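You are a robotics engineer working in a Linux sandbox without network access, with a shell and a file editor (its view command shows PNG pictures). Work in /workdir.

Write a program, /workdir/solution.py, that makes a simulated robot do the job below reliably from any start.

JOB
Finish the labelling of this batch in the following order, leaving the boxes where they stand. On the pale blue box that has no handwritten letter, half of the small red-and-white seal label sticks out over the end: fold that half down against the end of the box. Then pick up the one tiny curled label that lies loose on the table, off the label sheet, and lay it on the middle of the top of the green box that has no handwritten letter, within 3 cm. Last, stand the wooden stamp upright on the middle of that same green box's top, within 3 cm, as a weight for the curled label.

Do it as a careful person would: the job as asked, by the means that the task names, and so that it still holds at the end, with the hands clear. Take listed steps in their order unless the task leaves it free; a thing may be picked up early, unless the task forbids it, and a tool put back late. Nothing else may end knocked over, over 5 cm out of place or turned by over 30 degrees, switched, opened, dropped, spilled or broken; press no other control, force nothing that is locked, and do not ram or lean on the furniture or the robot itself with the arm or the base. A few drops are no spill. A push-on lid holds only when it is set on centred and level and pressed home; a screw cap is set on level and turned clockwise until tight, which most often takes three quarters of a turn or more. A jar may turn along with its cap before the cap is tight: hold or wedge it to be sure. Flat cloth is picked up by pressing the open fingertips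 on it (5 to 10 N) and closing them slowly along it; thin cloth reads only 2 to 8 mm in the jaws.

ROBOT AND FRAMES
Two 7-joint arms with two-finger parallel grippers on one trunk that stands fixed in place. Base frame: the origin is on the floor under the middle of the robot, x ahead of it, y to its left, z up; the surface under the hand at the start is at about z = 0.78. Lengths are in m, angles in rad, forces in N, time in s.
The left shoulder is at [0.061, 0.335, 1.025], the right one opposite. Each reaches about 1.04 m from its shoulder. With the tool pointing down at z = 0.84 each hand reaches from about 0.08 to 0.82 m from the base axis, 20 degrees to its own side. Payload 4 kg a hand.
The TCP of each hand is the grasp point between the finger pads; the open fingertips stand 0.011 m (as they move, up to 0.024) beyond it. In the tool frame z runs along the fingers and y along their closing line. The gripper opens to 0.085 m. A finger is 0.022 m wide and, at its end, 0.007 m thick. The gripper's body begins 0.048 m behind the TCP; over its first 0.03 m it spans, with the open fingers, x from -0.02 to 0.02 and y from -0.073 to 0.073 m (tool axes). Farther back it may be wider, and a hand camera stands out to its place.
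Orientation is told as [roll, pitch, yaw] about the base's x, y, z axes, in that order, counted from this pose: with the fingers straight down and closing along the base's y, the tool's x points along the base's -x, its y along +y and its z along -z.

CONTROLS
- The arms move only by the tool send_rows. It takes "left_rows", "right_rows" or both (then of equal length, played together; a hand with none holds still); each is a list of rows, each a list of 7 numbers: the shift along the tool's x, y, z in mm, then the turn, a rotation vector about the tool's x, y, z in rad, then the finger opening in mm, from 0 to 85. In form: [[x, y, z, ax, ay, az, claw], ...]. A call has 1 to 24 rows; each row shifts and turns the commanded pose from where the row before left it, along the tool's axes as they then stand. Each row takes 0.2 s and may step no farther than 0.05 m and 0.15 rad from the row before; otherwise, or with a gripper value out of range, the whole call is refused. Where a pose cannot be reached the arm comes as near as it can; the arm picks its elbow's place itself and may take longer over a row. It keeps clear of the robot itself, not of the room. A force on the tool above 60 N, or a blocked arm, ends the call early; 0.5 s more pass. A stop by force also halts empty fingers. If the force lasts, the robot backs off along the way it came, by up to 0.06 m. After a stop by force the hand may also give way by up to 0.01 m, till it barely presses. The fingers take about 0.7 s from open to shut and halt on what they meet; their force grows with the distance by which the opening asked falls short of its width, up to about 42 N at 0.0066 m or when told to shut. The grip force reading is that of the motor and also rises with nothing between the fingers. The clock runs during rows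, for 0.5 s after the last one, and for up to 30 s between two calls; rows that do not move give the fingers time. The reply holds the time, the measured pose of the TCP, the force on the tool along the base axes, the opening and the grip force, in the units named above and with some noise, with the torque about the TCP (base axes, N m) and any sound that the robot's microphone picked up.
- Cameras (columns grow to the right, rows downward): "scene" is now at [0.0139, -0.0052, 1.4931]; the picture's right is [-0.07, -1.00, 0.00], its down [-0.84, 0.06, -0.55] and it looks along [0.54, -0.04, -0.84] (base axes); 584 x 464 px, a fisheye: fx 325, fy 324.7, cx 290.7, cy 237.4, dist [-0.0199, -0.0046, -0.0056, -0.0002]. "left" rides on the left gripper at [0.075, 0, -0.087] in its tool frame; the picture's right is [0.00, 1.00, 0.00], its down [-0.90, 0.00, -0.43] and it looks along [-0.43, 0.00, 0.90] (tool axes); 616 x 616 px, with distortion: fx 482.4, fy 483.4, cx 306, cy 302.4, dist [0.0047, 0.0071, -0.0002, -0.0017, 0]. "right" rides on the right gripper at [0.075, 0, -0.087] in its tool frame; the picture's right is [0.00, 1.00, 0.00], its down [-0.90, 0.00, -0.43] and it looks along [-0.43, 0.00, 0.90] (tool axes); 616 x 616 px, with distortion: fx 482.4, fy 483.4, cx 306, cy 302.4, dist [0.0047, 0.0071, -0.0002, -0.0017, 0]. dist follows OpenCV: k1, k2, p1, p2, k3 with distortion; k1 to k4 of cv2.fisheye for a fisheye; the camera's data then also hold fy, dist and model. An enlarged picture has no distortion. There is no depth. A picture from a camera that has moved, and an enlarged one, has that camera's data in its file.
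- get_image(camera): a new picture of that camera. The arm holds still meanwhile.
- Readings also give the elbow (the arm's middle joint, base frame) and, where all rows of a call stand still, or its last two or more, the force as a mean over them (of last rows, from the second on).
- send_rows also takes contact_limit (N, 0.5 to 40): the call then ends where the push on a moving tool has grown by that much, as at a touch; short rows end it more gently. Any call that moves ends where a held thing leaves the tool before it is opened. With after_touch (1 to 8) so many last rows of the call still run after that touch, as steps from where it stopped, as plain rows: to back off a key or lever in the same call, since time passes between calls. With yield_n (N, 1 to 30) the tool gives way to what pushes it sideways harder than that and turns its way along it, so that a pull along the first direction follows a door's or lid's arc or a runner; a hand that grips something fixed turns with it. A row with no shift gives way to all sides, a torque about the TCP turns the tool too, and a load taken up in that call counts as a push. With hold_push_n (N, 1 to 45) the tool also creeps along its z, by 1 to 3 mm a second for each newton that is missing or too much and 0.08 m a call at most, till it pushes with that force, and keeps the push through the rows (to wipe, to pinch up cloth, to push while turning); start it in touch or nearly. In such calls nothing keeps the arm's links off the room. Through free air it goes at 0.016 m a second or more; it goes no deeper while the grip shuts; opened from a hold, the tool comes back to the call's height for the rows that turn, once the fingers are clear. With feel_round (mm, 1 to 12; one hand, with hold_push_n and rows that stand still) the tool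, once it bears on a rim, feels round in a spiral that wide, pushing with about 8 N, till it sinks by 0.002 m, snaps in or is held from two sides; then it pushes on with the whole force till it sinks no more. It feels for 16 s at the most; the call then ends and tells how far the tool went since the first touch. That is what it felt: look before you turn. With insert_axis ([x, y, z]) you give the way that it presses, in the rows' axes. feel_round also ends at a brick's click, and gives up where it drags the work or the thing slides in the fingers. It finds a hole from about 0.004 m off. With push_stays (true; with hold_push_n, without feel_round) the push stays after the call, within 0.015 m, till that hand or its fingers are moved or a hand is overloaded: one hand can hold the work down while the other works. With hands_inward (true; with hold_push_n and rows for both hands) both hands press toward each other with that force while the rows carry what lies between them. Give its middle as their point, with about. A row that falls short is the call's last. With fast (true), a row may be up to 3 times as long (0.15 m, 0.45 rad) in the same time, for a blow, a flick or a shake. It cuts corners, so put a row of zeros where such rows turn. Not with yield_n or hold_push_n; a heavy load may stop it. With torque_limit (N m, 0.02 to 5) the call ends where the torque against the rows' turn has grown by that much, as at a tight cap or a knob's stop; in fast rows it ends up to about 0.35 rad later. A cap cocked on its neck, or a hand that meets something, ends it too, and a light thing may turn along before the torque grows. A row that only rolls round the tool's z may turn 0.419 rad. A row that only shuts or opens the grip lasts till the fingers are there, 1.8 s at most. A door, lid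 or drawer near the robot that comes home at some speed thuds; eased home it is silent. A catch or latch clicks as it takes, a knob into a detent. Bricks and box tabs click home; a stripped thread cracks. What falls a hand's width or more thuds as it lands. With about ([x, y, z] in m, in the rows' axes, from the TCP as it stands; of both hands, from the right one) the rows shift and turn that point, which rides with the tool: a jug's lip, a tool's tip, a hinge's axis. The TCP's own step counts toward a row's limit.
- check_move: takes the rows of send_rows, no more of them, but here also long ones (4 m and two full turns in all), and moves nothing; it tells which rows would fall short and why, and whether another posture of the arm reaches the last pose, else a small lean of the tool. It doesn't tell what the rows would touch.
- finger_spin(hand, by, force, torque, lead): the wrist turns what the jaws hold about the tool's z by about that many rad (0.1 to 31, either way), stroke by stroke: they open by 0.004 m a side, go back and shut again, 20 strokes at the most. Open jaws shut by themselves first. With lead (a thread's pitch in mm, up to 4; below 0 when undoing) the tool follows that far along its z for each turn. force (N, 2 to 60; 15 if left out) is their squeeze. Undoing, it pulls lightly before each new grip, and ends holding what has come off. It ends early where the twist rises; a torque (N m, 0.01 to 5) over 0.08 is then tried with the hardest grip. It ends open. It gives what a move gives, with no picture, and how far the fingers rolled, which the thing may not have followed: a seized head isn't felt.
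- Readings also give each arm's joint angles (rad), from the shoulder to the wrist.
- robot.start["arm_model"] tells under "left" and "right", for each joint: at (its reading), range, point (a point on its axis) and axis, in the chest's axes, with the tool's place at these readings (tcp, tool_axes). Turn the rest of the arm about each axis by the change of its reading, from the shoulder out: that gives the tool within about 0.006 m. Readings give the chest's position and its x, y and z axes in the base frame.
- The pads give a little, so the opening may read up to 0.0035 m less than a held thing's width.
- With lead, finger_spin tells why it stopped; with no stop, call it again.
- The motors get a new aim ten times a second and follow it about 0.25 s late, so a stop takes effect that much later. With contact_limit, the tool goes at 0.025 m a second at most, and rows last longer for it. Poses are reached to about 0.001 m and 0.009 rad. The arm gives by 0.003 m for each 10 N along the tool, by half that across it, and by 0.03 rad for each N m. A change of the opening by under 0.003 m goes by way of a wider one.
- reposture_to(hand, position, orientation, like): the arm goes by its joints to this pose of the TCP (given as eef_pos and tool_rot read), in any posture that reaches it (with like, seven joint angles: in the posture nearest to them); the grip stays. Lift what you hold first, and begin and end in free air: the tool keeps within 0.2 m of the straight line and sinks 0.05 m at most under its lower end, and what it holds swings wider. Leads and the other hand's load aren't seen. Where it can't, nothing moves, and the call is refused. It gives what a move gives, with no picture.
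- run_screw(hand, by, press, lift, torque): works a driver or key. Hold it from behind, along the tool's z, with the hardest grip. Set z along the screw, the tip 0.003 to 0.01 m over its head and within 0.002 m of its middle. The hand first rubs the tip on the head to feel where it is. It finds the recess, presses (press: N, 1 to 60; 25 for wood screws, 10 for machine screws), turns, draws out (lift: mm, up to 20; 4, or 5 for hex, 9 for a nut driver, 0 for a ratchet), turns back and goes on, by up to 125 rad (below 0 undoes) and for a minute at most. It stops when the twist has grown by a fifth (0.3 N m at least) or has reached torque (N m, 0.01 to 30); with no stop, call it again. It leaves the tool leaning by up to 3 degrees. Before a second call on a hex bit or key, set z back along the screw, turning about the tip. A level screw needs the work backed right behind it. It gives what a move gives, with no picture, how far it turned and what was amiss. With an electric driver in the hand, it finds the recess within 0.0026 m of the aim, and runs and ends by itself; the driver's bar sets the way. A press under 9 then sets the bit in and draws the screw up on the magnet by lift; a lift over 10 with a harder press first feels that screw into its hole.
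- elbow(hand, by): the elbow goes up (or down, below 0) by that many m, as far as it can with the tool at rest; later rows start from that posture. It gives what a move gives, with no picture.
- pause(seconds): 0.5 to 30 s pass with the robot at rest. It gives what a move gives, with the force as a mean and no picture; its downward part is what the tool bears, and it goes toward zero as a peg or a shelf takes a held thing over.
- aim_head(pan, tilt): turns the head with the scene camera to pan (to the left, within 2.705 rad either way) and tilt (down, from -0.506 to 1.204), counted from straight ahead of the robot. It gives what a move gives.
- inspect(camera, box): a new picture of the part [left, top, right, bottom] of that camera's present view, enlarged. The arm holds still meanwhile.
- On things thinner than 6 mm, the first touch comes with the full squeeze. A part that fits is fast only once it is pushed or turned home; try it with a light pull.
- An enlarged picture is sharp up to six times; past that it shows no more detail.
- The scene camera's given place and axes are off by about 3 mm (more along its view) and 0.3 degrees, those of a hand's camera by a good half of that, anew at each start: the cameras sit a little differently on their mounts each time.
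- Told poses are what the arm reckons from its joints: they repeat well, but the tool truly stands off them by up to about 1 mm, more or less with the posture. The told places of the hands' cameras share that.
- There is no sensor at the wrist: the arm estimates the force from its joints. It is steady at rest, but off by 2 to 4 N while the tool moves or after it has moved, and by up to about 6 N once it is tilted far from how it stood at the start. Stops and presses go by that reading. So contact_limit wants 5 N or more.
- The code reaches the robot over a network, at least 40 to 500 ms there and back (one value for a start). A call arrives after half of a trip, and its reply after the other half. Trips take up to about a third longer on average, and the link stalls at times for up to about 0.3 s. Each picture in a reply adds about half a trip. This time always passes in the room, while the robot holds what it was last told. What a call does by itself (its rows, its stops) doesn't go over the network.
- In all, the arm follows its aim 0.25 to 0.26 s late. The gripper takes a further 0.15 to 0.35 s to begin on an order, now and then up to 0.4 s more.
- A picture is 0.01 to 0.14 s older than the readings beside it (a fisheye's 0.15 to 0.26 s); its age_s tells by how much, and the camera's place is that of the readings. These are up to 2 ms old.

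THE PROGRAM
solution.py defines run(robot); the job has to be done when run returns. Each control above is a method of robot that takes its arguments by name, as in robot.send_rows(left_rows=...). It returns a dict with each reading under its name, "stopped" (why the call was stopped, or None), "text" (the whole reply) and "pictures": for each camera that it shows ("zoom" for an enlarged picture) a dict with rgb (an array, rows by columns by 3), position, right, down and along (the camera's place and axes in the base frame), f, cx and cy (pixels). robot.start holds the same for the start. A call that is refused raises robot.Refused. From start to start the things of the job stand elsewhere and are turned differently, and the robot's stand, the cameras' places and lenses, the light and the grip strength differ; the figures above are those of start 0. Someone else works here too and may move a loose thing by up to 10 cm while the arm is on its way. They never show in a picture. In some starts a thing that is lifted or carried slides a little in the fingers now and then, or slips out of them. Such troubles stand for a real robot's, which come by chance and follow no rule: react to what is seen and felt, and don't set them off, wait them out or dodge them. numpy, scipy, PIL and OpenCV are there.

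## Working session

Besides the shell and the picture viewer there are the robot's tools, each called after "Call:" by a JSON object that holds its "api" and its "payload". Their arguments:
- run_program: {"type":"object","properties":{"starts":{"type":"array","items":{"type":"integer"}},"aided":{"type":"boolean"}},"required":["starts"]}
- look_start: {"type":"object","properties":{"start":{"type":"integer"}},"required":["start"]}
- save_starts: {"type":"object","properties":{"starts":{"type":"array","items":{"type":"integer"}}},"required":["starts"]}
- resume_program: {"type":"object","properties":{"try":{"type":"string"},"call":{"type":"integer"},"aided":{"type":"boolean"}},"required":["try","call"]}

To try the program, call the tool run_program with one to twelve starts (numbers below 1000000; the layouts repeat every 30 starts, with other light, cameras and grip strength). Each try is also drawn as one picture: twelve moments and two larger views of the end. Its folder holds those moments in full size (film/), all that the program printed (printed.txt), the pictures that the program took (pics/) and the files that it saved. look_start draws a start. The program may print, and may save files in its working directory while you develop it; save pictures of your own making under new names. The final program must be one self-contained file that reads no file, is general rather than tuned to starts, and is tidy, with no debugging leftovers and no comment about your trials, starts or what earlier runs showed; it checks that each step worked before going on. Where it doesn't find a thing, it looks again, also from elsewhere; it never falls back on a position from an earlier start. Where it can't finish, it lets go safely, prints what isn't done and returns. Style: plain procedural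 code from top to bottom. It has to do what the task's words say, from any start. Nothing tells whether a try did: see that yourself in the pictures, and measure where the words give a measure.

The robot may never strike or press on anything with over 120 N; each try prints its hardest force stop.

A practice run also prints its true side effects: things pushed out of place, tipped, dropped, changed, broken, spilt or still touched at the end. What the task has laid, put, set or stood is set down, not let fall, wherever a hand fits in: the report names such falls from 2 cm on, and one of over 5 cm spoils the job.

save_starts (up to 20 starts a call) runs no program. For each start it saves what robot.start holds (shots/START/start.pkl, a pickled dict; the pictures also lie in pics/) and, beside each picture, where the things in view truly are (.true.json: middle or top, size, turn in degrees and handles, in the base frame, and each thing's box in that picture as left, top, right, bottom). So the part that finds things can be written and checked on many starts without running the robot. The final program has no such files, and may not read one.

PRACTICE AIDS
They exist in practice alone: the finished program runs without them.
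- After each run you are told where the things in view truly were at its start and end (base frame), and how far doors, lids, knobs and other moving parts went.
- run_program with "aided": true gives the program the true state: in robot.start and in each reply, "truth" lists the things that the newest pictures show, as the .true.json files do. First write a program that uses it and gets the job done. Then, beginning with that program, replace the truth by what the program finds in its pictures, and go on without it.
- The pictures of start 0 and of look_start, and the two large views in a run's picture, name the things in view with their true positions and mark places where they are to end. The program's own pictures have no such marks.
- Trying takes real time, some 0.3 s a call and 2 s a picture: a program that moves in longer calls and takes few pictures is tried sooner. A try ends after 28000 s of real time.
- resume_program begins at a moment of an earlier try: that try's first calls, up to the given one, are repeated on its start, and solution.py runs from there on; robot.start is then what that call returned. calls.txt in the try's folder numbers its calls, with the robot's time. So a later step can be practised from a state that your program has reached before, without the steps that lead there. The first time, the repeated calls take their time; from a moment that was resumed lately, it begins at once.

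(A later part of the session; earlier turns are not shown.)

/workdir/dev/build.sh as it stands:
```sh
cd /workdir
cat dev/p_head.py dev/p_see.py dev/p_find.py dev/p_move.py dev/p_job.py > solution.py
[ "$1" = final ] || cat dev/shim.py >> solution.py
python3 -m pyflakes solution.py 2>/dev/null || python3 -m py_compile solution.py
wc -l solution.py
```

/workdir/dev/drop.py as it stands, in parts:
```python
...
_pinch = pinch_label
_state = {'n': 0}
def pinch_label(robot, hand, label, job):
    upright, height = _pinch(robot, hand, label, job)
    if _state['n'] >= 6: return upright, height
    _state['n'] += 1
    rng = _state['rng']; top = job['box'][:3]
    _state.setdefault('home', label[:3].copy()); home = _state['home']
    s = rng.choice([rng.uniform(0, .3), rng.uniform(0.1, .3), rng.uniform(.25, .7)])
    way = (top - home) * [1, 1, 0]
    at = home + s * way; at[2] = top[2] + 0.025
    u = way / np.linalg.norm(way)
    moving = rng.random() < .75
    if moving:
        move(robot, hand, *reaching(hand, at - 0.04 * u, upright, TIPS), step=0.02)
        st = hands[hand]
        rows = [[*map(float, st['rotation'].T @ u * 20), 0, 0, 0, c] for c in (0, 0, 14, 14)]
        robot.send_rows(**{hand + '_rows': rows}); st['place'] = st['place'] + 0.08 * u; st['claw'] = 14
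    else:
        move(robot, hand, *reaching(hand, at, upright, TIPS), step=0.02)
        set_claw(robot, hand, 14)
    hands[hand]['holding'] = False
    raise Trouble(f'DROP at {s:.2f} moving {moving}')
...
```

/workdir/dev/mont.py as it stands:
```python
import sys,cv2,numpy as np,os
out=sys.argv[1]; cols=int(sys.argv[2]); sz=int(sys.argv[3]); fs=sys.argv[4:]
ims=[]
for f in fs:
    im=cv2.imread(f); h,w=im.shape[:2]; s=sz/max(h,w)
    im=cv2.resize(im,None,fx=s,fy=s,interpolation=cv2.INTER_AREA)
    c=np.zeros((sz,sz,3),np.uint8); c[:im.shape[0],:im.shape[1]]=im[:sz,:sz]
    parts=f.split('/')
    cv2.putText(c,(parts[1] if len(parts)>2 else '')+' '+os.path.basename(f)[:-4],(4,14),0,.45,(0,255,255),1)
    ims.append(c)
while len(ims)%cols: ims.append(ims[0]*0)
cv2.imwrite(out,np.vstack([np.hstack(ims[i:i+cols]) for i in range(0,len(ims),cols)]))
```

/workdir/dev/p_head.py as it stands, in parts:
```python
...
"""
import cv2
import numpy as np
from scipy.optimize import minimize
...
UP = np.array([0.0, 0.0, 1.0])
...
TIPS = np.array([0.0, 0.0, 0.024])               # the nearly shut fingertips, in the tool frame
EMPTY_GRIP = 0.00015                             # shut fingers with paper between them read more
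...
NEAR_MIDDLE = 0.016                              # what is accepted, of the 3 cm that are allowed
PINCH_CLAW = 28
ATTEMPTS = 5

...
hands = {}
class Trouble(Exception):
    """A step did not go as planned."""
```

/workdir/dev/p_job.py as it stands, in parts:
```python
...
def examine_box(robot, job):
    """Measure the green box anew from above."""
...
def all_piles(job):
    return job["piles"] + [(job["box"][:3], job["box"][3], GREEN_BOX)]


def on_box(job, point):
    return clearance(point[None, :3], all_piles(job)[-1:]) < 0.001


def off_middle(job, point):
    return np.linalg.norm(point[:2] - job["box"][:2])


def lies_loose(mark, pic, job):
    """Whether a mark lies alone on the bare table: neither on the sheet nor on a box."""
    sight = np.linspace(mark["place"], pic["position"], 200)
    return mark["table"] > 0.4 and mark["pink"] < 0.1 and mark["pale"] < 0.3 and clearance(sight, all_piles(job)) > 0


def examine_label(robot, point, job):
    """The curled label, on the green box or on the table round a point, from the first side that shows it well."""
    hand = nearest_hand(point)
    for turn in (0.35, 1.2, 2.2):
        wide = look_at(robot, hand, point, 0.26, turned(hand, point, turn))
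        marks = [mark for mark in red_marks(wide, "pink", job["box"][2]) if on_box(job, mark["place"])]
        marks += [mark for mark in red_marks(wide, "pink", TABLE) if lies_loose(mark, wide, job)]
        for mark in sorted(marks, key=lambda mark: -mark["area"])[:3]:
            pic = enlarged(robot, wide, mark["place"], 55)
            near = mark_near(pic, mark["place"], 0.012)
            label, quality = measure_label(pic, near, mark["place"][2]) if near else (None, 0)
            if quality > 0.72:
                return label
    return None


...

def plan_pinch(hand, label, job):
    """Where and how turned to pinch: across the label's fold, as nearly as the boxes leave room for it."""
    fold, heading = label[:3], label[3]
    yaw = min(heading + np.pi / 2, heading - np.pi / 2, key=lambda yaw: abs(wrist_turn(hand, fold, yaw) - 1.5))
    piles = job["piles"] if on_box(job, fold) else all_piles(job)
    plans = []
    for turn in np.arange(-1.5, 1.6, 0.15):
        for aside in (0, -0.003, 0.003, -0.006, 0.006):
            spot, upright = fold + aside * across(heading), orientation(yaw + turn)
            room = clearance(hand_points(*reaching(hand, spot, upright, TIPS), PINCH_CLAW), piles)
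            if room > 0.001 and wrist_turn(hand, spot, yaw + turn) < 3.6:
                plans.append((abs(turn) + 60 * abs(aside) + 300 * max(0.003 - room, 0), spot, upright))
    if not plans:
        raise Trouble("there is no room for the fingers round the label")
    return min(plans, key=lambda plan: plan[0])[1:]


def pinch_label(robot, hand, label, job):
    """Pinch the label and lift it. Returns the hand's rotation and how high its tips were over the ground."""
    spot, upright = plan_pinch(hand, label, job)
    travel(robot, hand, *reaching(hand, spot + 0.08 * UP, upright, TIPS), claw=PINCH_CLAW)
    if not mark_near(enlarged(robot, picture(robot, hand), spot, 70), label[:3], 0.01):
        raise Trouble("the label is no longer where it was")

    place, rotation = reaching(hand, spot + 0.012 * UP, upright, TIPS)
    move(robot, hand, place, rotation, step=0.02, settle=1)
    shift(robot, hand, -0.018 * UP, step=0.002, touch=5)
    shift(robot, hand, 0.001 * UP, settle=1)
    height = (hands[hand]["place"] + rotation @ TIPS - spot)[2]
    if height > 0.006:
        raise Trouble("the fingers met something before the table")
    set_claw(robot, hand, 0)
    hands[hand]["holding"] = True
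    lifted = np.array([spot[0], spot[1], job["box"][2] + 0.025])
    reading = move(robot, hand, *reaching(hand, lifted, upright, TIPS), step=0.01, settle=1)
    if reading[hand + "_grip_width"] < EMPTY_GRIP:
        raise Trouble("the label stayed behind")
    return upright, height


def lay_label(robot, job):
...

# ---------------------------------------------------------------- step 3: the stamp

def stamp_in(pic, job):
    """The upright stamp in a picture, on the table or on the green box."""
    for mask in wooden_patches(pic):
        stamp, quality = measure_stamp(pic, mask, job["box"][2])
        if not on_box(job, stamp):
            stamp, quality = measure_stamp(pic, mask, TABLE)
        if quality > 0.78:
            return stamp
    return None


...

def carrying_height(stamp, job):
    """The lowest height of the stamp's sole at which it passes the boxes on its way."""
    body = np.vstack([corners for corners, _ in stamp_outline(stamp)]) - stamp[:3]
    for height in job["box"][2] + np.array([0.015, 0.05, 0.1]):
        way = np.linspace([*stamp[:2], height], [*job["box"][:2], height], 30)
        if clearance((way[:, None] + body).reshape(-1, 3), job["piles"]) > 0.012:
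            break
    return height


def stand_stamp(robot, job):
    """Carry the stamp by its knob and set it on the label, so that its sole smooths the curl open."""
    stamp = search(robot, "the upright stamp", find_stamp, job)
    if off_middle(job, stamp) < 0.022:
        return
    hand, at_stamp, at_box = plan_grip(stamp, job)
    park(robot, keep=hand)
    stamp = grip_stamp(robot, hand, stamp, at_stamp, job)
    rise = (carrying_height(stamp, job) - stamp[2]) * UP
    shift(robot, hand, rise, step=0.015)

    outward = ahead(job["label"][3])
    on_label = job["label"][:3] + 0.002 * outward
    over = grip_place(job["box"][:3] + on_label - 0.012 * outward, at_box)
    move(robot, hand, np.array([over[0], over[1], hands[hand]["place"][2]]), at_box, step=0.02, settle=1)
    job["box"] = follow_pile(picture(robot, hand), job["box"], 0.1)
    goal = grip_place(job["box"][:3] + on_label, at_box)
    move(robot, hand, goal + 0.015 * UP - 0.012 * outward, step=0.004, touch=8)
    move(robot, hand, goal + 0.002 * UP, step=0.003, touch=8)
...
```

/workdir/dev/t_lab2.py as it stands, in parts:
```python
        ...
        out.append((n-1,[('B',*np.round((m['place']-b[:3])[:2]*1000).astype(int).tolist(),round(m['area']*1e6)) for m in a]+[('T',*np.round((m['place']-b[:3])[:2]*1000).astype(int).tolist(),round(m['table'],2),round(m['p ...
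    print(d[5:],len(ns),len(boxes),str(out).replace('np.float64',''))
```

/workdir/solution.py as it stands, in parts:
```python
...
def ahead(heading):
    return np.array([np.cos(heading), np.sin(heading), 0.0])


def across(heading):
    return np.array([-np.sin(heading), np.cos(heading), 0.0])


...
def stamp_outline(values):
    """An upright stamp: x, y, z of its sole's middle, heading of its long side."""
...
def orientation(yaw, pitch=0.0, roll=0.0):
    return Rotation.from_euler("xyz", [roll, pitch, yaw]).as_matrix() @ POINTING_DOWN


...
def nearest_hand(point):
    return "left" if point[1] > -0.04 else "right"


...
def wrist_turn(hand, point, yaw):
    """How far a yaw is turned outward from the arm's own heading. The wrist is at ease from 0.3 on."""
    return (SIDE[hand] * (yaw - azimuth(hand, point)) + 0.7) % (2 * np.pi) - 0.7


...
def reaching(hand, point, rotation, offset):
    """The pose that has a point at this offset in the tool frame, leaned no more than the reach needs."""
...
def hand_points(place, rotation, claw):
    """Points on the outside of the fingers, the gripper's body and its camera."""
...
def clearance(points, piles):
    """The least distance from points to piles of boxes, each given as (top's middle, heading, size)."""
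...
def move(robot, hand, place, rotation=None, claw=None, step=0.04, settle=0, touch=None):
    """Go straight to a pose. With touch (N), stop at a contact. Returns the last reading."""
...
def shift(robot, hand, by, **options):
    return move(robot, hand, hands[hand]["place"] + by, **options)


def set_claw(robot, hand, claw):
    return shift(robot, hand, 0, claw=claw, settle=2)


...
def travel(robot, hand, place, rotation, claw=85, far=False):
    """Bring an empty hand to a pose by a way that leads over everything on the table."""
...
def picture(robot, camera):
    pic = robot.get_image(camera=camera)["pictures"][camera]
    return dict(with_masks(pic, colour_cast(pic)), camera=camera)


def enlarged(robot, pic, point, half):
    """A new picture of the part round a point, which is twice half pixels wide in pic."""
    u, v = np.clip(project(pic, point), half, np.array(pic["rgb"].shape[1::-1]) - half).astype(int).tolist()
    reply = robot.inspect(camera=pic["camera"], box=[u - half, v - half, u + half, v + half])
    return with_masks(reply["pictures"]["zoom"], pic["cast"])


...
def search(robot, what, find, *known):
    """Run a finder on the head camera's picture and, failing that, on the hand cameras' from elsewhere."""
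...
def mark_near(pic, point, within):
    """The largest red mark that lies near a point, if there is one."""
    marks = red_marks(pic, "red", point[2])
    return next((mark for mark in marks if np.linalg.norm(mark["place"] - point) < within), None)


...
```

Call:
{"api": "run_program", "payload": {"starts": [1,2,3,4]}}

```text
start 1: the program ran to its end; ended at 82 s after 50 calls; force stops 0; side effects: curled stray label was let fall 3 cm into its place; picture: runs/015_start1/film.png
truly, at the start (base frame, m): seal end of the loosely sealed speaker box middle [0.657, -0.271, 0.907], turned to 22.0 degrees (shut 0.0, open 90.0); curled stray label middle [0.588, 0.128, 0.78], turned 115.0 degrees; face of the half-sealed charger box top [0.566, 0.03, 0.816], turned 2.0 degrees; rubber stamp middle [0.377, 0.02, 0.819], turned -90.0 degrees; seal label middle [0.655, -0.271, 0.899], turned 95.0 degrees; flap of the loosely sealed speaker box middle [0.657, -0.272, 0.874], turned to -0.0 degrees (shut 0.0, open 70.0); seal label middle [0.657, -0.182, 0.899], turned 94.0 degrees; seal end of the sealed speaker box marked f middle [0.661, -0.182, 0.903], turned to 90.0 degrees (shut 0.0, open 90.0); seal label middle [0.657, -0.269, 0.837], turned 96.0 degrees; flap of the sealed speaker box marked f middle [0.658, -0.181, 0.874], turned to -0.0 degrees (shut 0.0, open 70.0); flap of the sealed speaker box marked e middle [0.658, -0.266, 0.812], turned to 0.0 degrees (shut 0.0, open 70.0); seal label middle [0.657, -0.179, 0.837], turned 97.0 degrees; loosely sealed speaker box middle [0.722, -0.266, 0.872], turned -85.0 degrees; pocket speaker middle [0.728, -0.266, 0.867], turned -85.0 degrees; flap of the sealed speaker box marked d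 middle [0.659, -0.18, 0.812], turned to 0.0 degrees (shut 0.0, open 70.0); rear flap of the half-sealed charger box middle [0.563, 0.104, 0.796], turned to 0.0 degrees (shut 0.0, open 70.0)
truly, at the end (base frame, m): curled stray label middle [0.599, 0.13, 0.78], turned 102.0 degrees; face of the half-sealed charger box top [0.566, 0.03, 0.816], turned 2.0 degrees; rubber stamp middle [0.377, 0.02, 0.819], turned -90.0 degrees; flap of the loosely sealed speaker box middle [0.657, -0.272, 0.874], turned to -0.0 degrees (shut 0.0, open 70.0); flap of the sealed speaker box marked e middle [0.658, -0.266, 0.812], turned to 0.0 degrees (shut 0.0, open 70.0); loosely sealed speaker box middle [0.722, -0.266, 0.872], turned -85.0 degrees
truly, parts that move: seal end of the loosely sealed speaker box turns from 0 (shut) to 90 (open) degrees: 22 at the start, 22 to 22 on the way, 22 at the end; flap of the loosely sealed speaker box turns from 0 (shut) to 70 (open) degrees: -0 at the start, -0 to -0 on the way, -0 at the end; seal end of the sealed speaker box marked f turns from 0 (shut) to 90 (open) degrees: 90 at the start, 90 to 90 on the way, 90 at the end; flap of the sealed speaker box marked f turns from 0 (shut) to 70 (open) degrees: -0 at the start, -0 to -0 on the way, -0 at the end; flap of the sealed speaker box marked e turns from 0 (shut) to 70 (open) degrees: 0 at the start, 0 to 0 on the way, 0 at the end; flap of the sealed speaker box marked d turns from 0 (shut) to 70 (open) degrees: 0 at the start, 0 to 0 on the way, 0 at the end; rear flap of the half-sealed charger box turns from 0 (shut) to 70 (open) degrees: 0 at the start, 0 to 0 on the way, 0 at the end; flap of the half-sealed charger box turns from 0 (shut) to 70 (open) degrees: 0 at the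 start, 0 to 0 on the way, 0 at the end
T stopped in row 7 (left hand): the held thing left the tool; the commanded pose is now the measured one
T the label stayed behind
While letting go: stopped in row 1 (left hand): the held thing left the tool; the commanded pose is now the measured one.

start 2: the program ran to its end; ended at 149 s after 112 calls; force stops 0; side effects: curled stray label was let fall 2 cm into its place; picture: runs/015_start2/film.png
truly, at the start (base frame, m): seal end of the loosely sealed speaker box middle [0.807, -0.121, 0.907], turned to 22.0 degrees (shut 0.0, open 90.0); curled stray label middle [0.738, 0.279, 0.78], turned 115.0 degrees; face of the half-sealed charger box top [0.716, 0.18, 0.816], turned 2.0 degrees; rubber stamp middle [0.732, -0.07, 0.819], turned -90.0 degrees; seal label middle [0.805, -0.121, 0.899], turned 95.0 degrees; flap of the loosely sealed speaker box middle [0.807, -0.122, 0.874], turned to -0.0 degrees (shut 0.0, open 70.0)
truly, at the end (base frame, m): curled stray label middle [0.718, 0.19, 0.816], turned 174.0 degrees; face of the half-sealed charger box top [0.716, 0.181, 0.816], turned 2.0 degrees; rubber stamp middle [0.732, -0.07, 0.819], turned -90.0 degrees
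truly, parts that move: seal end of the loosely sealed speaker box turns from 0 (shut) to 90 (open) degrees: 22 at the start, 22 to 22 on the way, 22 at the end; flap of the loosely sealed speaker box turns from 0 (shut) to 70 (open) degrees: -0 at the start, -0 to -0 on the way, -0 at the end; flap of the half-sealed charger box turns from 0 (shut) to 70 (open) degrees: 0 at the start, 0 to 0 on the way, 0 at the end; flap of the sealed charger box marked c turns from 0 (shut) to 70 (open) degrees: 0 at the start, 0 to 0 on the way, 0 at the end; seal end of the sealed charger box marked b turns from 0 (shut) to 90 (open) degrees: 90.3 at the start, 90.3 to 90.3 on the way, 90.3 at the end; curled stray label end turns from 0 (shut) to 90 (open) degrees: -64 at the start, -94 to -64 on the way, -94 at the end; flap of the sealed charger box marked b turns from 0 (shut) to 70 (open) degrees: 0 at the start, 0 to 0 on the way, 0 at the end; seal end of the sealed speaker box marked f turns from 0 (shut) to 90 (open) degrees: 90 at the start, 90 to 90 on the way, 90 at the end
T DROP at 0.08 moving True
T the label stayed behind
T DROP at 0.26 moving True
T DROP at 0.18 moving True
T DROP at 0.61 moving True
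LAID [0.0021 0.0124 0.     1.4805 1.7563]

start 3: the program ran to its end; ended at 149 s after 101 calls; force stops 0; side effects: label stray was dropped, not set down; curled stray label was let fall 6 cm into its place; picture: runs/015_start3/film.png
truly, at the start (base frame, m): seal end of the loosely sealed speaker box middle [0.707, -0.221, 0.907], turned to 22.0 degrees (shut 0.0, open 90.0); curled stray label middle [0.638, 0.178, 0.78], turned 115.0 degrees; face of the half-sealed charger box top [0.616, 0.08, 0.816], turned 2.0 degrees; rubber stamp middle [0.502, 0.075, 0.819], turned -90.0 degrees; rear flap of the half-sealed charger box middle [0.613, 0.154, 0.796], turned to 0.0 degrees (shut 0.0, open 70.0); half-sealed charger box middle [0.616, 0.08, 0.798], turned 2.0 degrees; seal label middle [0.705, -0.221, 0.899], turned 95.0 degrees; curled stray label end middle [0.644, 0.181, 0.784], turned to -64.0 degrees (shut 0.0, open 90.0); flap of the half-sealed charger box middle [0.619, 0.006, 0.797], turned to 0.0 degrees (shut 0.0, open 70.0); seal label middle [0.707, -0.132, 0.899], turned 94.0 degrees; flap of the loosely sealed speaker box middle [0.707, -0.222, 0.874], turned to -0.0 degrees (shut 0.0, open 70.0); seal end of the sealed speaker box marked f middle [0.711, -0.132, 0.903], turned to 90.0 degrees (shut 0.0, open 90.0); seal label middle [0.621, 0.004, 0.785], turned 2.0 degrees; flap of the sealed speaker box marked f middle [0.708, -0.131, 0.874], turned to -0.0 degrees (shut 0.0, open 70.0); seal label middle [0.707, -0.219, 0.837], turned 96.0 degrees; seal label middle [0.698, -0.008, 0.82], turned -83.0 degrees
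truly, at the end (base frame, m): curled stray label middle [0.651, 0.169, 0.784], turned -37.0 degrees; face of the half-sealed charger box top [0.616, 0.08, 0.816], turned 2.0 degrees; rubber stamp middle [0.502, 0.075, 0.819], turned -90.0 degrees; flap of the loosely sealed speaker box middle [0.707, -0.222, 0.874], turned to -0.0 degrees (shut 0.0, open 70.0)
truly, parts that move: seal end of the loosely sealed speaker box turns from 0 (shut) to 90 (open) degrees: 22 at the start, 22 to 22 on the way, 22 at the end; rear flap of the half-sealed charger box turns from 0 (shut) to 70 (open) degrees: 0 at the start, 0 to 0 on the way, 0 at the end; curled stray label end turns from 0 (shut) to 90 (open) degrees: -64 at the start, -94.5 to -64 on the way, -94.5 at the end; flap of the half-sealed charger box turns from 0 (shut) to 70 (open) degrees: 0 at the start, 0 to 0 on the way, 0 at the end; flap of the loosely sealed speaker box turns from 0 (shut) to 70 (open) degrees: -0 at the start, -0 to -0 on the way, -0 at the end; seal end of the sealed speaker box marked f turns from 0 (shut) to 90 (open) degrees: 90 at the start, 90 to 90 on the way, 90 at the end; flap of the sealed speaker box marked f turns from 0 (shut) to 70 (open) degrees: -0 at the start, -0 to -0 on the way, -0 at the end; flap of the sealed speaker box marked e turns from 0 (shut) to 70 (open) degrees: 0 at the start, 0 to 0 on the way, 0 at the end
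T DROP at 0.23 moving False
T the label is no longer where it was
T the label is no longer where it was

start 4: the program ran to its end; ended at 265 s after 166 calls; force stops 0; side effects: none; picture: runs/015_start4/film.png
truly, at the start (base frame, m): seal end of the loosely sealed speaker box middle [0.807, -0.271, 0.907], turned to 22.0 degrees (shut 0.0, open 90.0); curled stray label middle [0.738, 0.128, 0.78], turned 115.0 degrees; face of the half-sealed charger box top [0.716, 0.03, 0.816], turned 2.0 degrees; rubber stamp middle [0.522, -0.383, 0.819], turned -90.0 degrees; seal label middle [0.805, -0.271, 0.899], turned 95.0 degrees; flap of the loosely sealed speaker box middle [0.807, -0.272, 0.874], turned to -0.0 degrees (shut 0.0, open 70.0); seal label middle [0.807, -0.182, 0.899], turned 94.0 degrees; seal end of the sealed speaker box marked f middle [0.811, -0.182, 0.903], turned to 90.0 degrees (shut 0.0, open 90.0); half-sealed charger box middle [0.716, 0.03, 0.798], turned 2.0 degrees; flap of the sealed speaker box marked f middle [0.808, -0.181, 0.874], turned to -0.0 degrees (shut 0.0, open 70.0); seal label middle [0.807, -0.269, 0.837], turned 96.0 degrees; flap of the half-sealed charger box middle [0.719, -0.044, 0.797], turned to 0.0 degrees (shut 0.0, open 70.0)
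truly, at the end (base frame, m): curled stray label middle [0.714, 0.031, 0.816], turned 106.0 degrees; face of the half-sealed charger box top [0.718, 0.03, 0.816], turned 1.0 degrees; rubber stamp middle [0.522, -0.383, 0.819], turned -90.0 degrees
truly, parts that move: seal end of the loosely sealed speaker box turns from 0 (shut) to 90 (open) degrees: 22 at the start, 22 to 22 on the way, 22 at the end; flap of the loosely sealed speaker box turns from 0 (shut) to 70 (open) degrees: -0 at the start, -0 to -0 on the way, -0 at the end; seal end of the sealed speaker box marked f turns from 0 (shut) to 90 (open) degrees: 90 at the start, 90 to 90 on the way, 90 at the end; flap of the sealed speaker box marked f turns from 0 (shut) to 70 (open) degrees: -0 at the start, -0 to -0 on the way, -0 at the end; flap of the half-sealed charger box turns from 0 (shut) to 70 (open) degrees: 0 at the start, 0 to 0 on the way, 0 at the end; curled stray label end turns from 0 (shut) to 90 (open) degrees: -64 at the start, -104.7 to -64 on the way, -94.1 at the end; flap of the sealed charger box marked c turns from 0 (shut) to 70 (open) degrees: 0 at the start, 0 to 0 on the way, 0 at the end; seal end of the sealed charger box marked b turns from 0 (shut) to 90 (open) degrees: 90.3 at the start, 90.3 to 90.3 on the way, 90.3 at the end
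T DROP at 0.21 moving True
T DROP at 0.28 moving True
T DROP at 0.35 moving True
T DROP at 0.59 moving True
T DROP at 0.54 moving True
T DROP at 0.27 moving True
LAID [-0.0007  0.0001  0.      0.2687  1.7256]
```

```bash
cd /workdir && for s in 1 2 3 4; do echo == $s; grep -E 'PRINT|measure_label|plan_pinch|pinch_label<|set_claw|stopped' runs/015_start$s/log.txt | grep -vE 'get_image|inspect|travel<' | sed -E 's/ J \[[^]]*\]//; s/np.float64//; s/array//g; s/\[-?0.0[0-9]*, -?0.0[0-9]*, /[/' | cut -c1-170 | ( [ $s = 1 ] && cat || grep -E 'PRINT|=|set_claw' ); done
```

```text
== 1
   = measure_label (([0.5941, 0.1323, 0.78  , 0.4303, 1.1788]), (0.8888143551903405))
   = plan_pinch (([0.5941, 0.1323, 0.78  ]), ([0.    , 0.    , 1.8511]))
21 31.5 move<pinch_label<pinch_label l [0.5937, 0.1325, 0.8155] [1.853] F [0.2, 1.2, 0.4] w 0.0283 
22 33.8 move<shift<pinch_label l [0.5943, 0.1324, 0.8037] [1.853] F [-0.3, 1.7, 1.4] w 0.0283 stopped in row 9 (left hand): the force on the tool changed by as much as wa
24 36.7 move<shift<set_claw l [0.5942, 0.1324, 0.8051] [1.854] F [-0.3, 2.5, 2.9] w 0.0003 
25 38.7 move<pinch_label<pinch_label l [0.5941, 0.1324, 0.8603] [1.854] F [0.5, 1.9, -0.1] w 0.0 stopped in row 7 (left hand): the held thing left the tool; the commanded
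PRINT T stopped in row 7 (left hand): the held thing left the tool; the commanded pose is now the measured one
   = measure_label (([0.5973, 0.1335, 0.78  , 0.2766, 1.6387]), (0.8823465976490887))
   = plan_pinch (([0.5973, 0.1335, 0.78  ]), ([0.    , 0.    , 1.8474]))
41 63.3 move<pinch_label<pinch_label l [0.5975, 0.1339, 0.816] [1.845] F [-0.8, 1.7, 2.5] w 0.0276 
42 65.7 move<shift<pinch_label l [0.597, 0.134, 0.8035] [1.845] F [-1.2, 2.0, 1.8] w 0.0276 stopped in row 9 (left hand): the force on the tool changed by as much as was 
44 68.6 move<shift<set_claw l [0.5973, 0.1338, 0.8048] [1.845] F [-1.3, 1.3, 1.3] w 0.0003 
45 70.8 move<pinch_label<pinch_label l [0.5973, 0.1336, 0.8645] [1.845] F [-0.2, 1.0, 0.1] w 0.0 
PRINT T the label stayed behind
47 72.7 move<shift<let_go l [0.5972, 0.1336, 0.8645] [1.845] F [-0.8, 1.7, 1.5] w 0.0 stopped in row 1 (left hand): the held thing left the tool; the commanded pose is no
PRINT While letting go: stopped in row 1 (left hand): the held thing left the tool; the commanded pose is now the measured one.
== 2
   = measure_label (([0.7416, 0.2838, 0.78  , 0.4431, 1.1631]), (0.9089107126768178))
   = plan_pinch (([0.7416, 0.2838, 0.78  ]), ([0.    , 0.    , 1.8639]))
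24 35.7 move<shift<set_claw l [0.7418, 0.2836, 0.8046] [1.862] F [-1.4, 0.2, 2.3] w 0.0003 
PRINT T DROP at 0.08 moving True
   = measure_label (([0.7399, 0.2577, 0.8155, 0.2824, 1.6716]), (0.9025270758122743))
   = plan_pinch (([0.7399, 0.2577, 0.8155]), ([0.    , 0.    , 1.8532]))
45 68.2 move<shift<set_claw l [0.7402, 0.2578, 0.8397] [1.853] F [-1.7, -0.1, 2.1] w 0.0 
PRINT T the label stayed behind
   = measure_label (([0.7319, 0.1897, 0.8155, 1.4722, 1.7361]), (0.9021922428330523))
   = plan_pinch (([0.7319, 0.1897, 0.8155]), ([ 0.    ,  0.    , -0.0986]))
63 91.6 move<shift<set_claw l [0.7322, 0.1898, 0.8401] [-0.098] F [-0.9, 0.7, 3.5] w 0.0003 
PRINT T DROP at 0.26 moving True
   = measure_label (([0.7304, 0.2439, 0.8155, 1.4623, 1.9342]), (0.8779011099899092))
   = plan_pinch (([0.7304, 0.2439, 0.8155]), ([ 0.    ,  0.    , -0.1085]))
81 112.7 move<shift<set_claw l [0.7304, 0.2438, 0.8397] [-0.108] F [-1.9, -2.5, 1.5] w 0.0003 
PRINT T DROP at 0.18 moving True
   = measure_label (([0.7298, 0.2446, 0.8155, 1.4668, 1.9436]), (0.8821215212006411))
   = plan_pinch (([0.7298, 0.2446, 0.8155]), ([ 0.   ,  0.   , -0.104]))
99 133.6 move<shift<set_claw l [0.7299, 0.2446, 0.8399] [-0.105] F [0.5, -0.3, 2.7] w 0.0003 
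PRINT T DROP at 0.61 moving True
   = measure_label (([0.7176, 0.1972, 0.8155, 1.4805, 1.7563]), (0.9046178134455992))
PRINT LAID [0.0021 0.0124 0.     1.4805 1.7563]
== 3
   = measure_label (([0.6423, 0.1791, 0.78  , 0.4297, 1.1961]), (0.9127032967032968))
   = plan_pinch (([0.6423, 0.1791, 0.78  ]), ([0.    , 0.    , 1.8505]))
24 39.1 move<shift<set_claw l [0.6419, 0.1792, 0.8051] [1.847] F [-0.6, 1.1, 0.8] w 0.0003 
27 44.2 move<shift<set_claw l [0.6362, 0.1564, 0.8646] [1.847] F [0.1, 0.9, 1.1] w 0.0139 
PRINT T DROP at 0.23 moving False
   = measure_label (([0.652 , 0.1644, 0.78  , 5.5726, 2.4813]), (0.6287115227458459))
   = measure_label (([0.6515, 0.1688, 0.78  , 0.9273, 1.899 ]), (0.9018856806128462))
   = plan_pinch (([0.6467, 0.1724, 0.78  ]), ([0.    , 0.    , 1.5981]))
PRINT T the label is no longer where it was
   = measure_label (([0.6515, 0.169 , 0.78  , 0.9248, 1.8992]), (0.8981791697013838))
   = plan_pinch (([0.6467, 0.1726, 0.78  ]), ([0.    , 0.    , 1.5956]))
PRINT T the label is no longer where it was
== 4
   = measure_label (([0.7408, 0.129 , 0.78  , 0.4318, 1.245 ]), (0.8980834676697116))
   = plan_pinch (([0.7408, 0.129 , 0.78  ]), ([0.    , 0.    , 1.8526]))
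24 37.5 move<shift<set_claw l [0.7407, 0.1292, 0.8058] [1.85] F [1.7, 0.4, 1.5] w 0.0003 
PRINT T DROP at 0.21 moving True
   = measure_label (([0.7324, 0.0903, 0.8155, 0.289 , 1.7574]), (0.9104732940505608))
   = plan_pinch (([0.7324, 0.0903, 0.8155]), ([0.    , 0.    , 1.8598]))
45 71.3 move<shift<set_claw l [0.7305, 0.0912, 0.8409] [1.855] F [1.6, 0.1, 0.2] w 0.0003 
PRINT T DROP at 0.28 moving True
   = measure_label (([0.7295, 0.0678, 0.8155, 0.2871, 1.7784]), (0.9017662234570352))
   = plan_pinch (([0.7295, 0.0678, 0.8155]), ([0.    , 0.    , 1.8579]))
66 104.7 move<shift<set_claw l [0.7277, 0.0683, 0.8415] [1.853] F [0.6, -0.2, 2.4] w 0.0003 
PRINT T DROP at 0.35 moving True
   = measure_label (([0.7338, 0.0892, 0.8155, 6.5588, 2.1498]), (0.8971937029431896))
   = plan_pinch (([0.7338, 0.0892, 0.8155]), ([0.    , 0.    , 1.8464]))
87 138.0 move<shift<set_claw l [0.7322, 0.0897, 0.841] [1.845] F [1.0, 0.2, 1.2] w 0.0003 
PRINT T DROP at 0.59 moving True
   = measure_label (([0.7246, 0.0541, 0.8155, 0.2638, 1.7383]), (0.9053753026634382))
   = plan_pinch (([0.7246, 0.0541, 0.8155]), ([0.    , 0.    , 1.8346]))
108 170.8 move<shift<set_claw l [0.7225, 0.0546, 0.842] [1.834] F [1.2, 1.0, 1.2] w 0.0003 
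PRINT T DROP at 0.54 moving True
   = measure_label (([0.7267, 0.0488, 0.8155, 0.2564, 2.0857]), (0.8533944720417781))
   = plan_pinch (([0.7267, 0.0488, 0.8155]), ([0.    , 0.    , 1.8272]))
129 204.3 move<shift<set_claw l [0.7246, 0.0497, 0.8421] [1.824] F [0.7, -0.7, 0.6] w 0.0003 
PRINT T DROP at 0.27 moving True
   = measure_label (([0.7312, 0.0784, 0.8155, 0.2697, 1.867 ]), (0.8765311653116531))
   = plan_pinch (([0.7312, 0.0784, 0.8155]), ([0.    , 0.    , 1.8405]))
150 238.0 move<shift<set_claw l [0.7297, 0.079, 0.8411] [1.838] F [1.5, 0.4, 2.3] w 0.0003 
154 246.2 move<shift<set_claw l [0.7145, 0.033, 0.8433] [1.838] F [1.2, -0.6, 0.8] w 0.0065 
   = measure_label (([0.7163, 0.0318, 0.8155, 0.2687, 1.7256]), (0.9058365758754864))
PRINT LAID [-0.0007  0.0001  0.      0.2687  1.7256]
```

```bash
cd /workdir && ls runs/015_start2/pics | grep png | tr '\n' ' '; echo; ls runs/015_start3/pics | grep png | tr '\n' ' '; echo; sed -n '/PRINT T DROP at 0.08/,/PRINT T the label stayed/p' runs/015_start2/log.txt | tail -9 | cut -c1-150
```

```text
000_left.png 000_right.png 000_scene.png 007_scene.png 008_zoom.png 009_zoom.png 013_left.png 015_left.png 016_zoom.png 022_left.png 023_zoom.png 038_left.png 040_left.png 041_zoom.png 047_left.png 048_zoom.png 062_left.png 064_left.png 065_zoom.png 069_left.png 070_zoom.png 084_left.png 086_left.png 087_zoom.png 090_left.png 091_zoom.png 105_left.png 107_left.png 108_zoom.png 111_left.png 112_zoom.png 125_left.png 128_left.png 129_zoom.png 
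000_left.png 000_right.png 000_scene.png 007_scene.png 008_zoom.png 009_zoom.png 013_left.png 015_left.png 016_zoom.png 023_left.png 024_zoom.png 040_left.png 042_left.png 043_zoom.png 046_left.png 047_zoom.png 052_left.png 053_zoom.png 058_scene.png 059_zoom.png 060_zoom.png 061_zoom.png 062_zoom.png 063_zoom.png 064_zoom.png 068_left.png 069_zoom.png 075_left.png 076_zoom.png 083_left.png 085_left.png 088_left.png 089_zoom.png 094_left.png 099_scene.png 100_zoom.png 101_zoom.png 102_zoom.png 103_zoom.png 104_zoom.png 105_zoom.png 109_left.png 110_zoom.png 116_left.png 117_zoom.png 
39 61.0 move<travel<pinch_label l [0.7397, 0.2572, 0.9194] [-0.014, 0.002, 1.854] F [-0.6, -0.2, 1.4] w 0.0285 J [0.1, 1.0, 0.1, 0.5, -0.1, 1.5, 1.2] 
40 None get_image picture<pinch_label<pinch_label {'camera': 'left'}
41 None inspect enlarged<pinch_label<pinch_label {'camera': 'left', 'box': [238, 199, 378, 339]}
42 63.0 move<pinch_label<pinch_label l [0.7395, 0.2577, 0.852] [-0.004, -0.002, 1.853] F [0.1, -0.9, 1.1] w 0.0285 J [0.1, 1.1, 0.1, 0.7, -0.1, 1.4, 1
43 65.4 move<shift<pinch_label l [0.7392, 0.2578, 0.8387] [-0.004, -0.002, 1.853] F [-0.5, 0.5, 3.7] w 0.0285 J [0.1, 1.1, 0.1, 0.7, -0.1, 1.4, 1.2] s
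44 66.4 move<shift<pinch_label l [0.7402, 0.2578, 0.8398] [-0.004, -0.002, 1.853] F [-2.0, -0.1, 2.1] w 0.0285 J [0.1, 1.1, 0.1, 0.7, -0.1, 1.4, 1.2] 
45 68.2 move<shift<set_claw l [0.7402, 0.2578, 0.8397] [-0.004, -0.002, 1.853] F [-1.7, -0.1, 2.1] w 0.0 J [0.1, 1.1, 0.1, 0.7, -0.1, 1.4, 1.2] 
46 69.6 move<pinch_label<pinch_label l [0.7397, 0.2577, 0.865] [-0.004, -0.002, 1.853] F [-0.7, 0.3, 2.2] w 0.0 J [0.1, 1.1, 0.1, 0.6, -0.1, 1.4, 1.2]
PRINT T the label stayed behind
```

```bash
cd /workdir && d=runs/015_start2/pics; e=runs/015_start3/pics; python3 dev/mont.py v/a.png 4 400 $d/040_left.png $d/041_zoom.png $d/048_zoom.png $d/065_zoom.png $e/042_left.png $e/043_zoom.png $e/046_left.png $e/047_zoom.png $e/053_zoom.png $e/068_left.png $e/069_zoom.png $e/075_left.png
```

```text
(no output)
```

View /workdir/v/a.png

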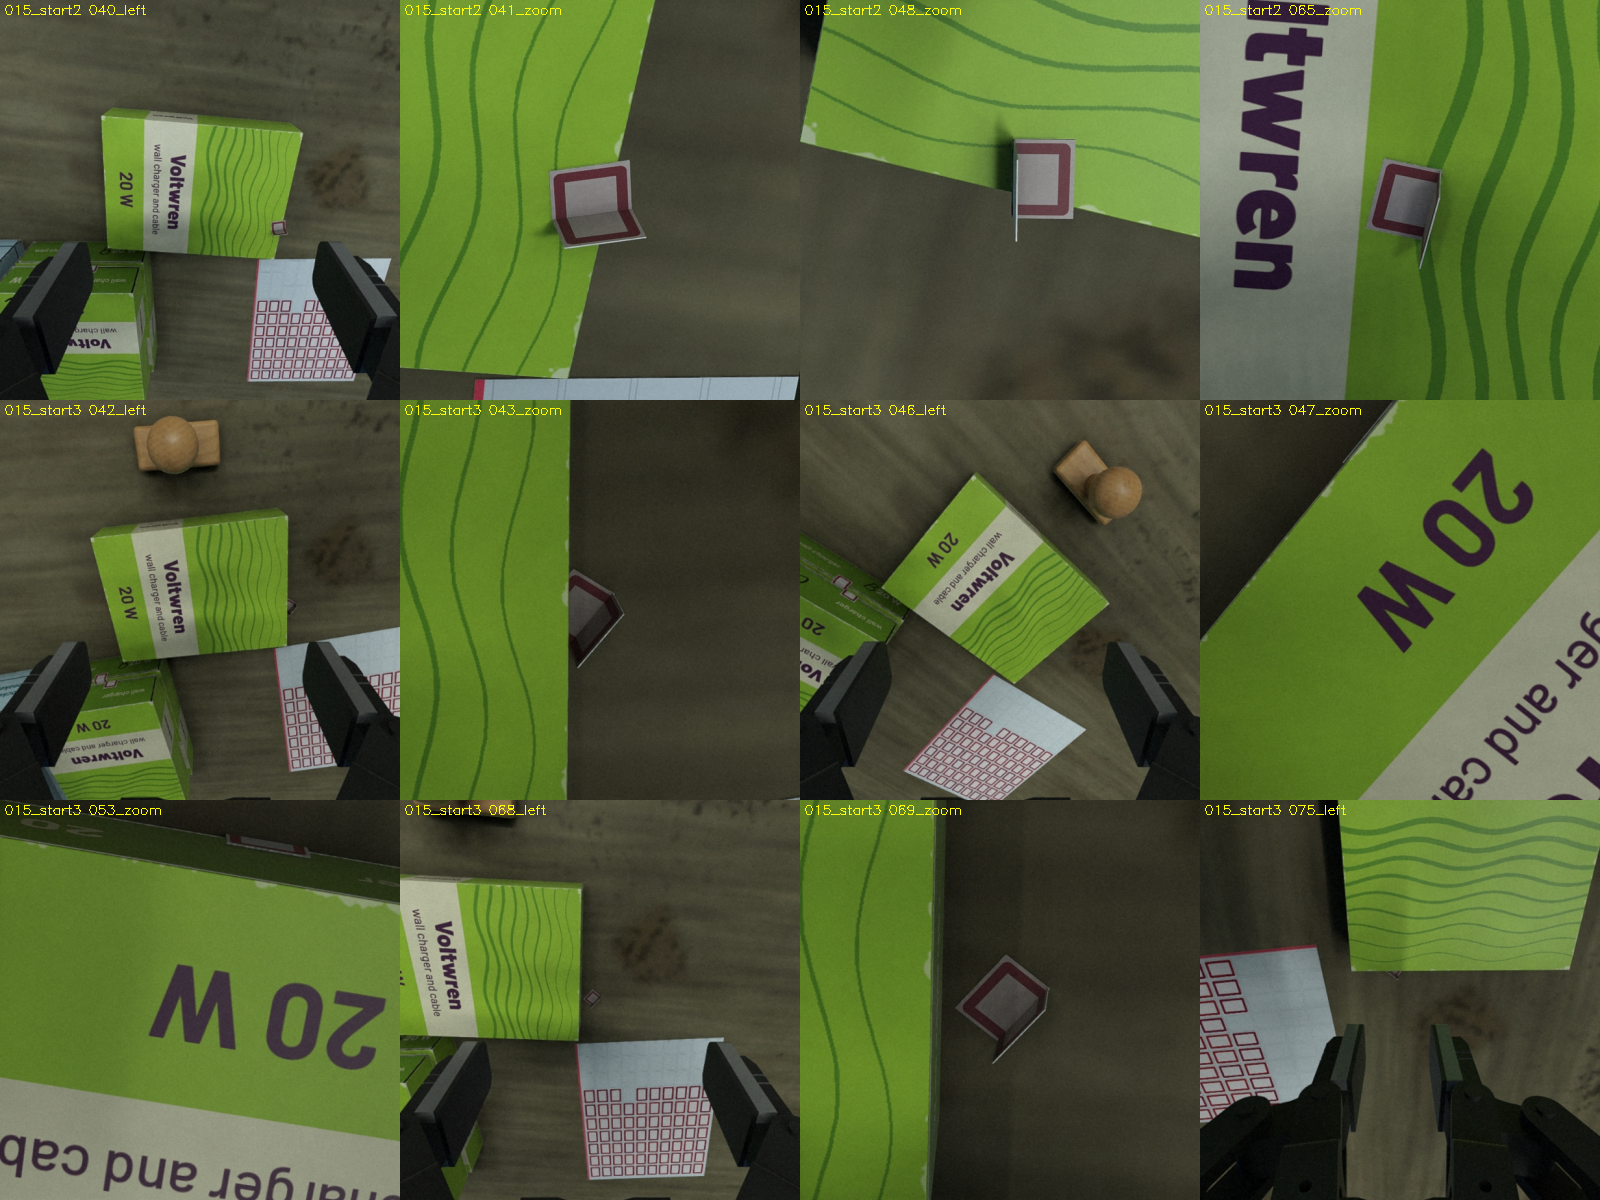

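```bash
cd /workdir && python3 - <<'E'
def sub(f,a,b,n=1):
    s=open(f).read(); assert s.count(a)>=1,(f,a); open(f,'w').write(s.replace(a,b) if n==0 else s.replace(a,b,n))
s=open('dev/p_job.py').read()
i=s.index('def lies_loose'); j=s.index('def examine_label')
s=s[:i]+'''def in_sight(job, pic, point, margin):
    """Whether the line from a camera to a point passes all boxes, with that much to spare."""
    return clearance(np.linspace(point, pic["position"], 200), all_piles(job)) > margin


def carrying_height(job, start, body):
    """The lowest height at which a load passes the boxes on its way. The body's points count from its foot."""
    for height in job["box"][2] + np.array([0.015, 0.05, 0.1]):
        way = np.linspace([*start[:2], height], [*job["box"][:2], height], 30)
        if clearance((way[:, None] + body).reshape(-1, 3), job["piles"]) > 0.012:
            break
    return height


def lies_loose(mark, pic, job):
    """Whether a mark lies alone on the bare table: neither on the sheet nor on a box."""
    return mark["table"] > 0.4 and mark["pink"] < 0.1 and mark["pale"] < 0.3 and in_sight(job, pic, mark["place"], 0)


'''+s[j:]
i=s.index('def plan_pinch'); j=s.index('# ---------------------------------------------------------------- step 3')
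s=s[:i]+'''def plan_pinch(hand, label, job):
    """The spot, rotation and claw for a pinch: across the label's fold, as nearly as the boxes leave room."""
    fold, heading = label[:3], label[3]
    yaw = min(heading + np.pi / 2, heading - np.pi / 2, key=lambda yaw: abs(wrist_turn(hand, fold, yaw) - 1.5))
    piles = job["piles"] if on_box(job, fold) else all_piles(job)
    plans = []
    for turn, aside, (claw, back) in product(np.linspace(-1.5, 1.5, 21), np.linspace(-0.006, 0.006, 5), PINCHES):
        spot, upright = fold + aside * across(heading) - back * ahead(heading), orientation(yaw + turn)
        room = clearance(hand_points(*reaching(hand, spot, upright, TIPS), claw), piles)
        if room > 0.001 and wrist_turn(hand, spot, yaw + turn) < 3.6:
            plans.append((abs(turn) + 50 * abs(aside) + 100 * back + 300 * max(0.003 - room, 0), spot, upright, claw))
    if not plans:
        raise Trouble("there is no room for the fingers round the label")
    return min(plans, key=lambda plan: plan[0])[1:]


def pinch_label(robot, hand, label, spot, upright, claw, job):
    """Pinch the label's raised half. Returns how high the fingertips are over the ground."""
    travel(robot, hand, *reaching(hand, spot + 0.08 * UP, upright, TIPS), claw=claw)
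    pic = enlarged(robot, picture(robot, hand), spot, 70)
    if in_sight(job, pic, label[:3] + 0.004 * UP, 0.003) and not mark_near(pic, label[:3], 0.01):
        raise Trouble("the label is no longer where it was")

    place, rotation = reaching(hand, spot + 0.012 * UP, upright, TIPS)
    move(robot, hand, place, rotation, step=0.02, settle=1)
    shift(robot, hand, -0.018 * UP, step=0.002, touch=5)
    shift(robot, hand, 0.001 * UP, settle=1)
    height = (hands[hand]["place"] + rotation @ TIPS - spot)[2]
    if height > 0.007:
        raise Trouble("the fingers met something before the table")
    if set_claw(robot, hand, 0)[hand + "_grip_width"] < EMPTY_GRIP:
        set_claw(robot, hand, 12)
        raise Trouble("the fingers missed the label")
    hands[hand]["holding"] = True
    return height


def carry_label(robot, label, job):
    hand, top = nearest_hand(label), job["box"][:3]
    spot, upright, claw = plan_pinch(hand, label, job)
    height = pinch_label(robot, hand, label, spot, upright, claw, job)
    level = carrying_height(job, spot, hand_points(-upright @ TIPS, upright, 0))
    move(robot, hand, *reaching(hand, np.array([*spot[:2], level]), upright, TIPS), step=0.01)
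    move(robot, hand, *reaching(hand, np.array([*top[:2], level]), upright, TIPS), step=0.02)
    move(robot, hand, *reaching(hand, top + (height + 0.002) * UP, upright, TIPS), step=0.004, settle=1, touch=5)
    hands[hand]["holding"] = False
    set_claw(robot, hand, 6)
    shift(robot, hand, 0.002 * UP, claw=24, settle=2)
    move(robot, hand, *reaching(hand, top + 0.06 * UP, upright, TIPS), step=0.015)


def lay_label(robot, job):
    """Pinch up the curled label and lay it on the middle of the green box."""
    examine_box(robot, job)
    label = examine_label(robot, job["box"][:3], job)
    if label is None:
        label = search(robot, "the curled label", find_label, job)
    if off_middle(job, label) > NEAR_MIDDLE:
        carry_label(robot, label, job)
        examine_box(robot, job)
        label = examine_label(robot, job["box"][:3], job)
    if label is None or off_middle(job, label) > NEAR_MIDDLE:
        raise Trouble("the label does not lie on the middle of the box")
    job["label"] = label - [*job["box"][:3], 0, 0]


'''+s[j:]
i=s.index('def carrying_height(stamp'); j=s.index('def stand_stamp')
s=s[:i]+s[j:]
s=s.replace('''    rise = (carrying_height(stamp, job) - stamp[2]) * UP
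    shift(robot, hand, rise, step=0.015)
''','''    body = np.vstack([corners for corners, _ in stamp_outline(stamp)]) - stamp[:3]
    shift(robot, hand, (carrying_height(job, stamp, body) - stamp[2]) * UP, step=0.015)
''').replace('quality > 0.72','quality > 0.78')
open('dev/p_job.py','w').write(s)
f='dev/p_head.py'
sub(f,'PINCH_CLAW = 28\nATTEMPTS = 5','PINCHES = ((28, 0.0), (20, 0.002))               # claw, and shift from the fold toward the flat half\nATTEMPTS = 8')
sub(f,'import cv2\n','from itertools import product\n\nimport cv2\n')
s=open('dev/drop.py').read()
s=s.replace('''def pinch_label(robot, hand, label, job):
    upright, height = _pinch(robot, hand, label, job)
    if _state['n'] >= 6: return upright, height
''','''def pinch_label(robot, hand, label, spot, upright, claw, job):
    height = _pinch(robot, hand, label, spot, upright, claw, job)
    if _state['n'] >= 4: return height
    move(robot, hand, *reaching(hand, np.array([*spot[:2], job['box'][2] + .015]), upright, TIPS), step=0.01)
''').replace("top[2] + 0.025","top[2] + 0.015").replace("s = rng.choice([rng.uniform(0, .3), rng.uniform(0.1, .3), rng.uniform(.25, .7)])","s = rng.uniform(0.05, .24)").replace("rng.random() < .75","rng.random() < .3").replace("at - 0.04 * u","at - 0.055 * u")
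open('dev/drop.py','w').write(s)
E
sh dev/build.sh; cat dev/drop.py >> solution.py
```

```text
997 solution.py
```

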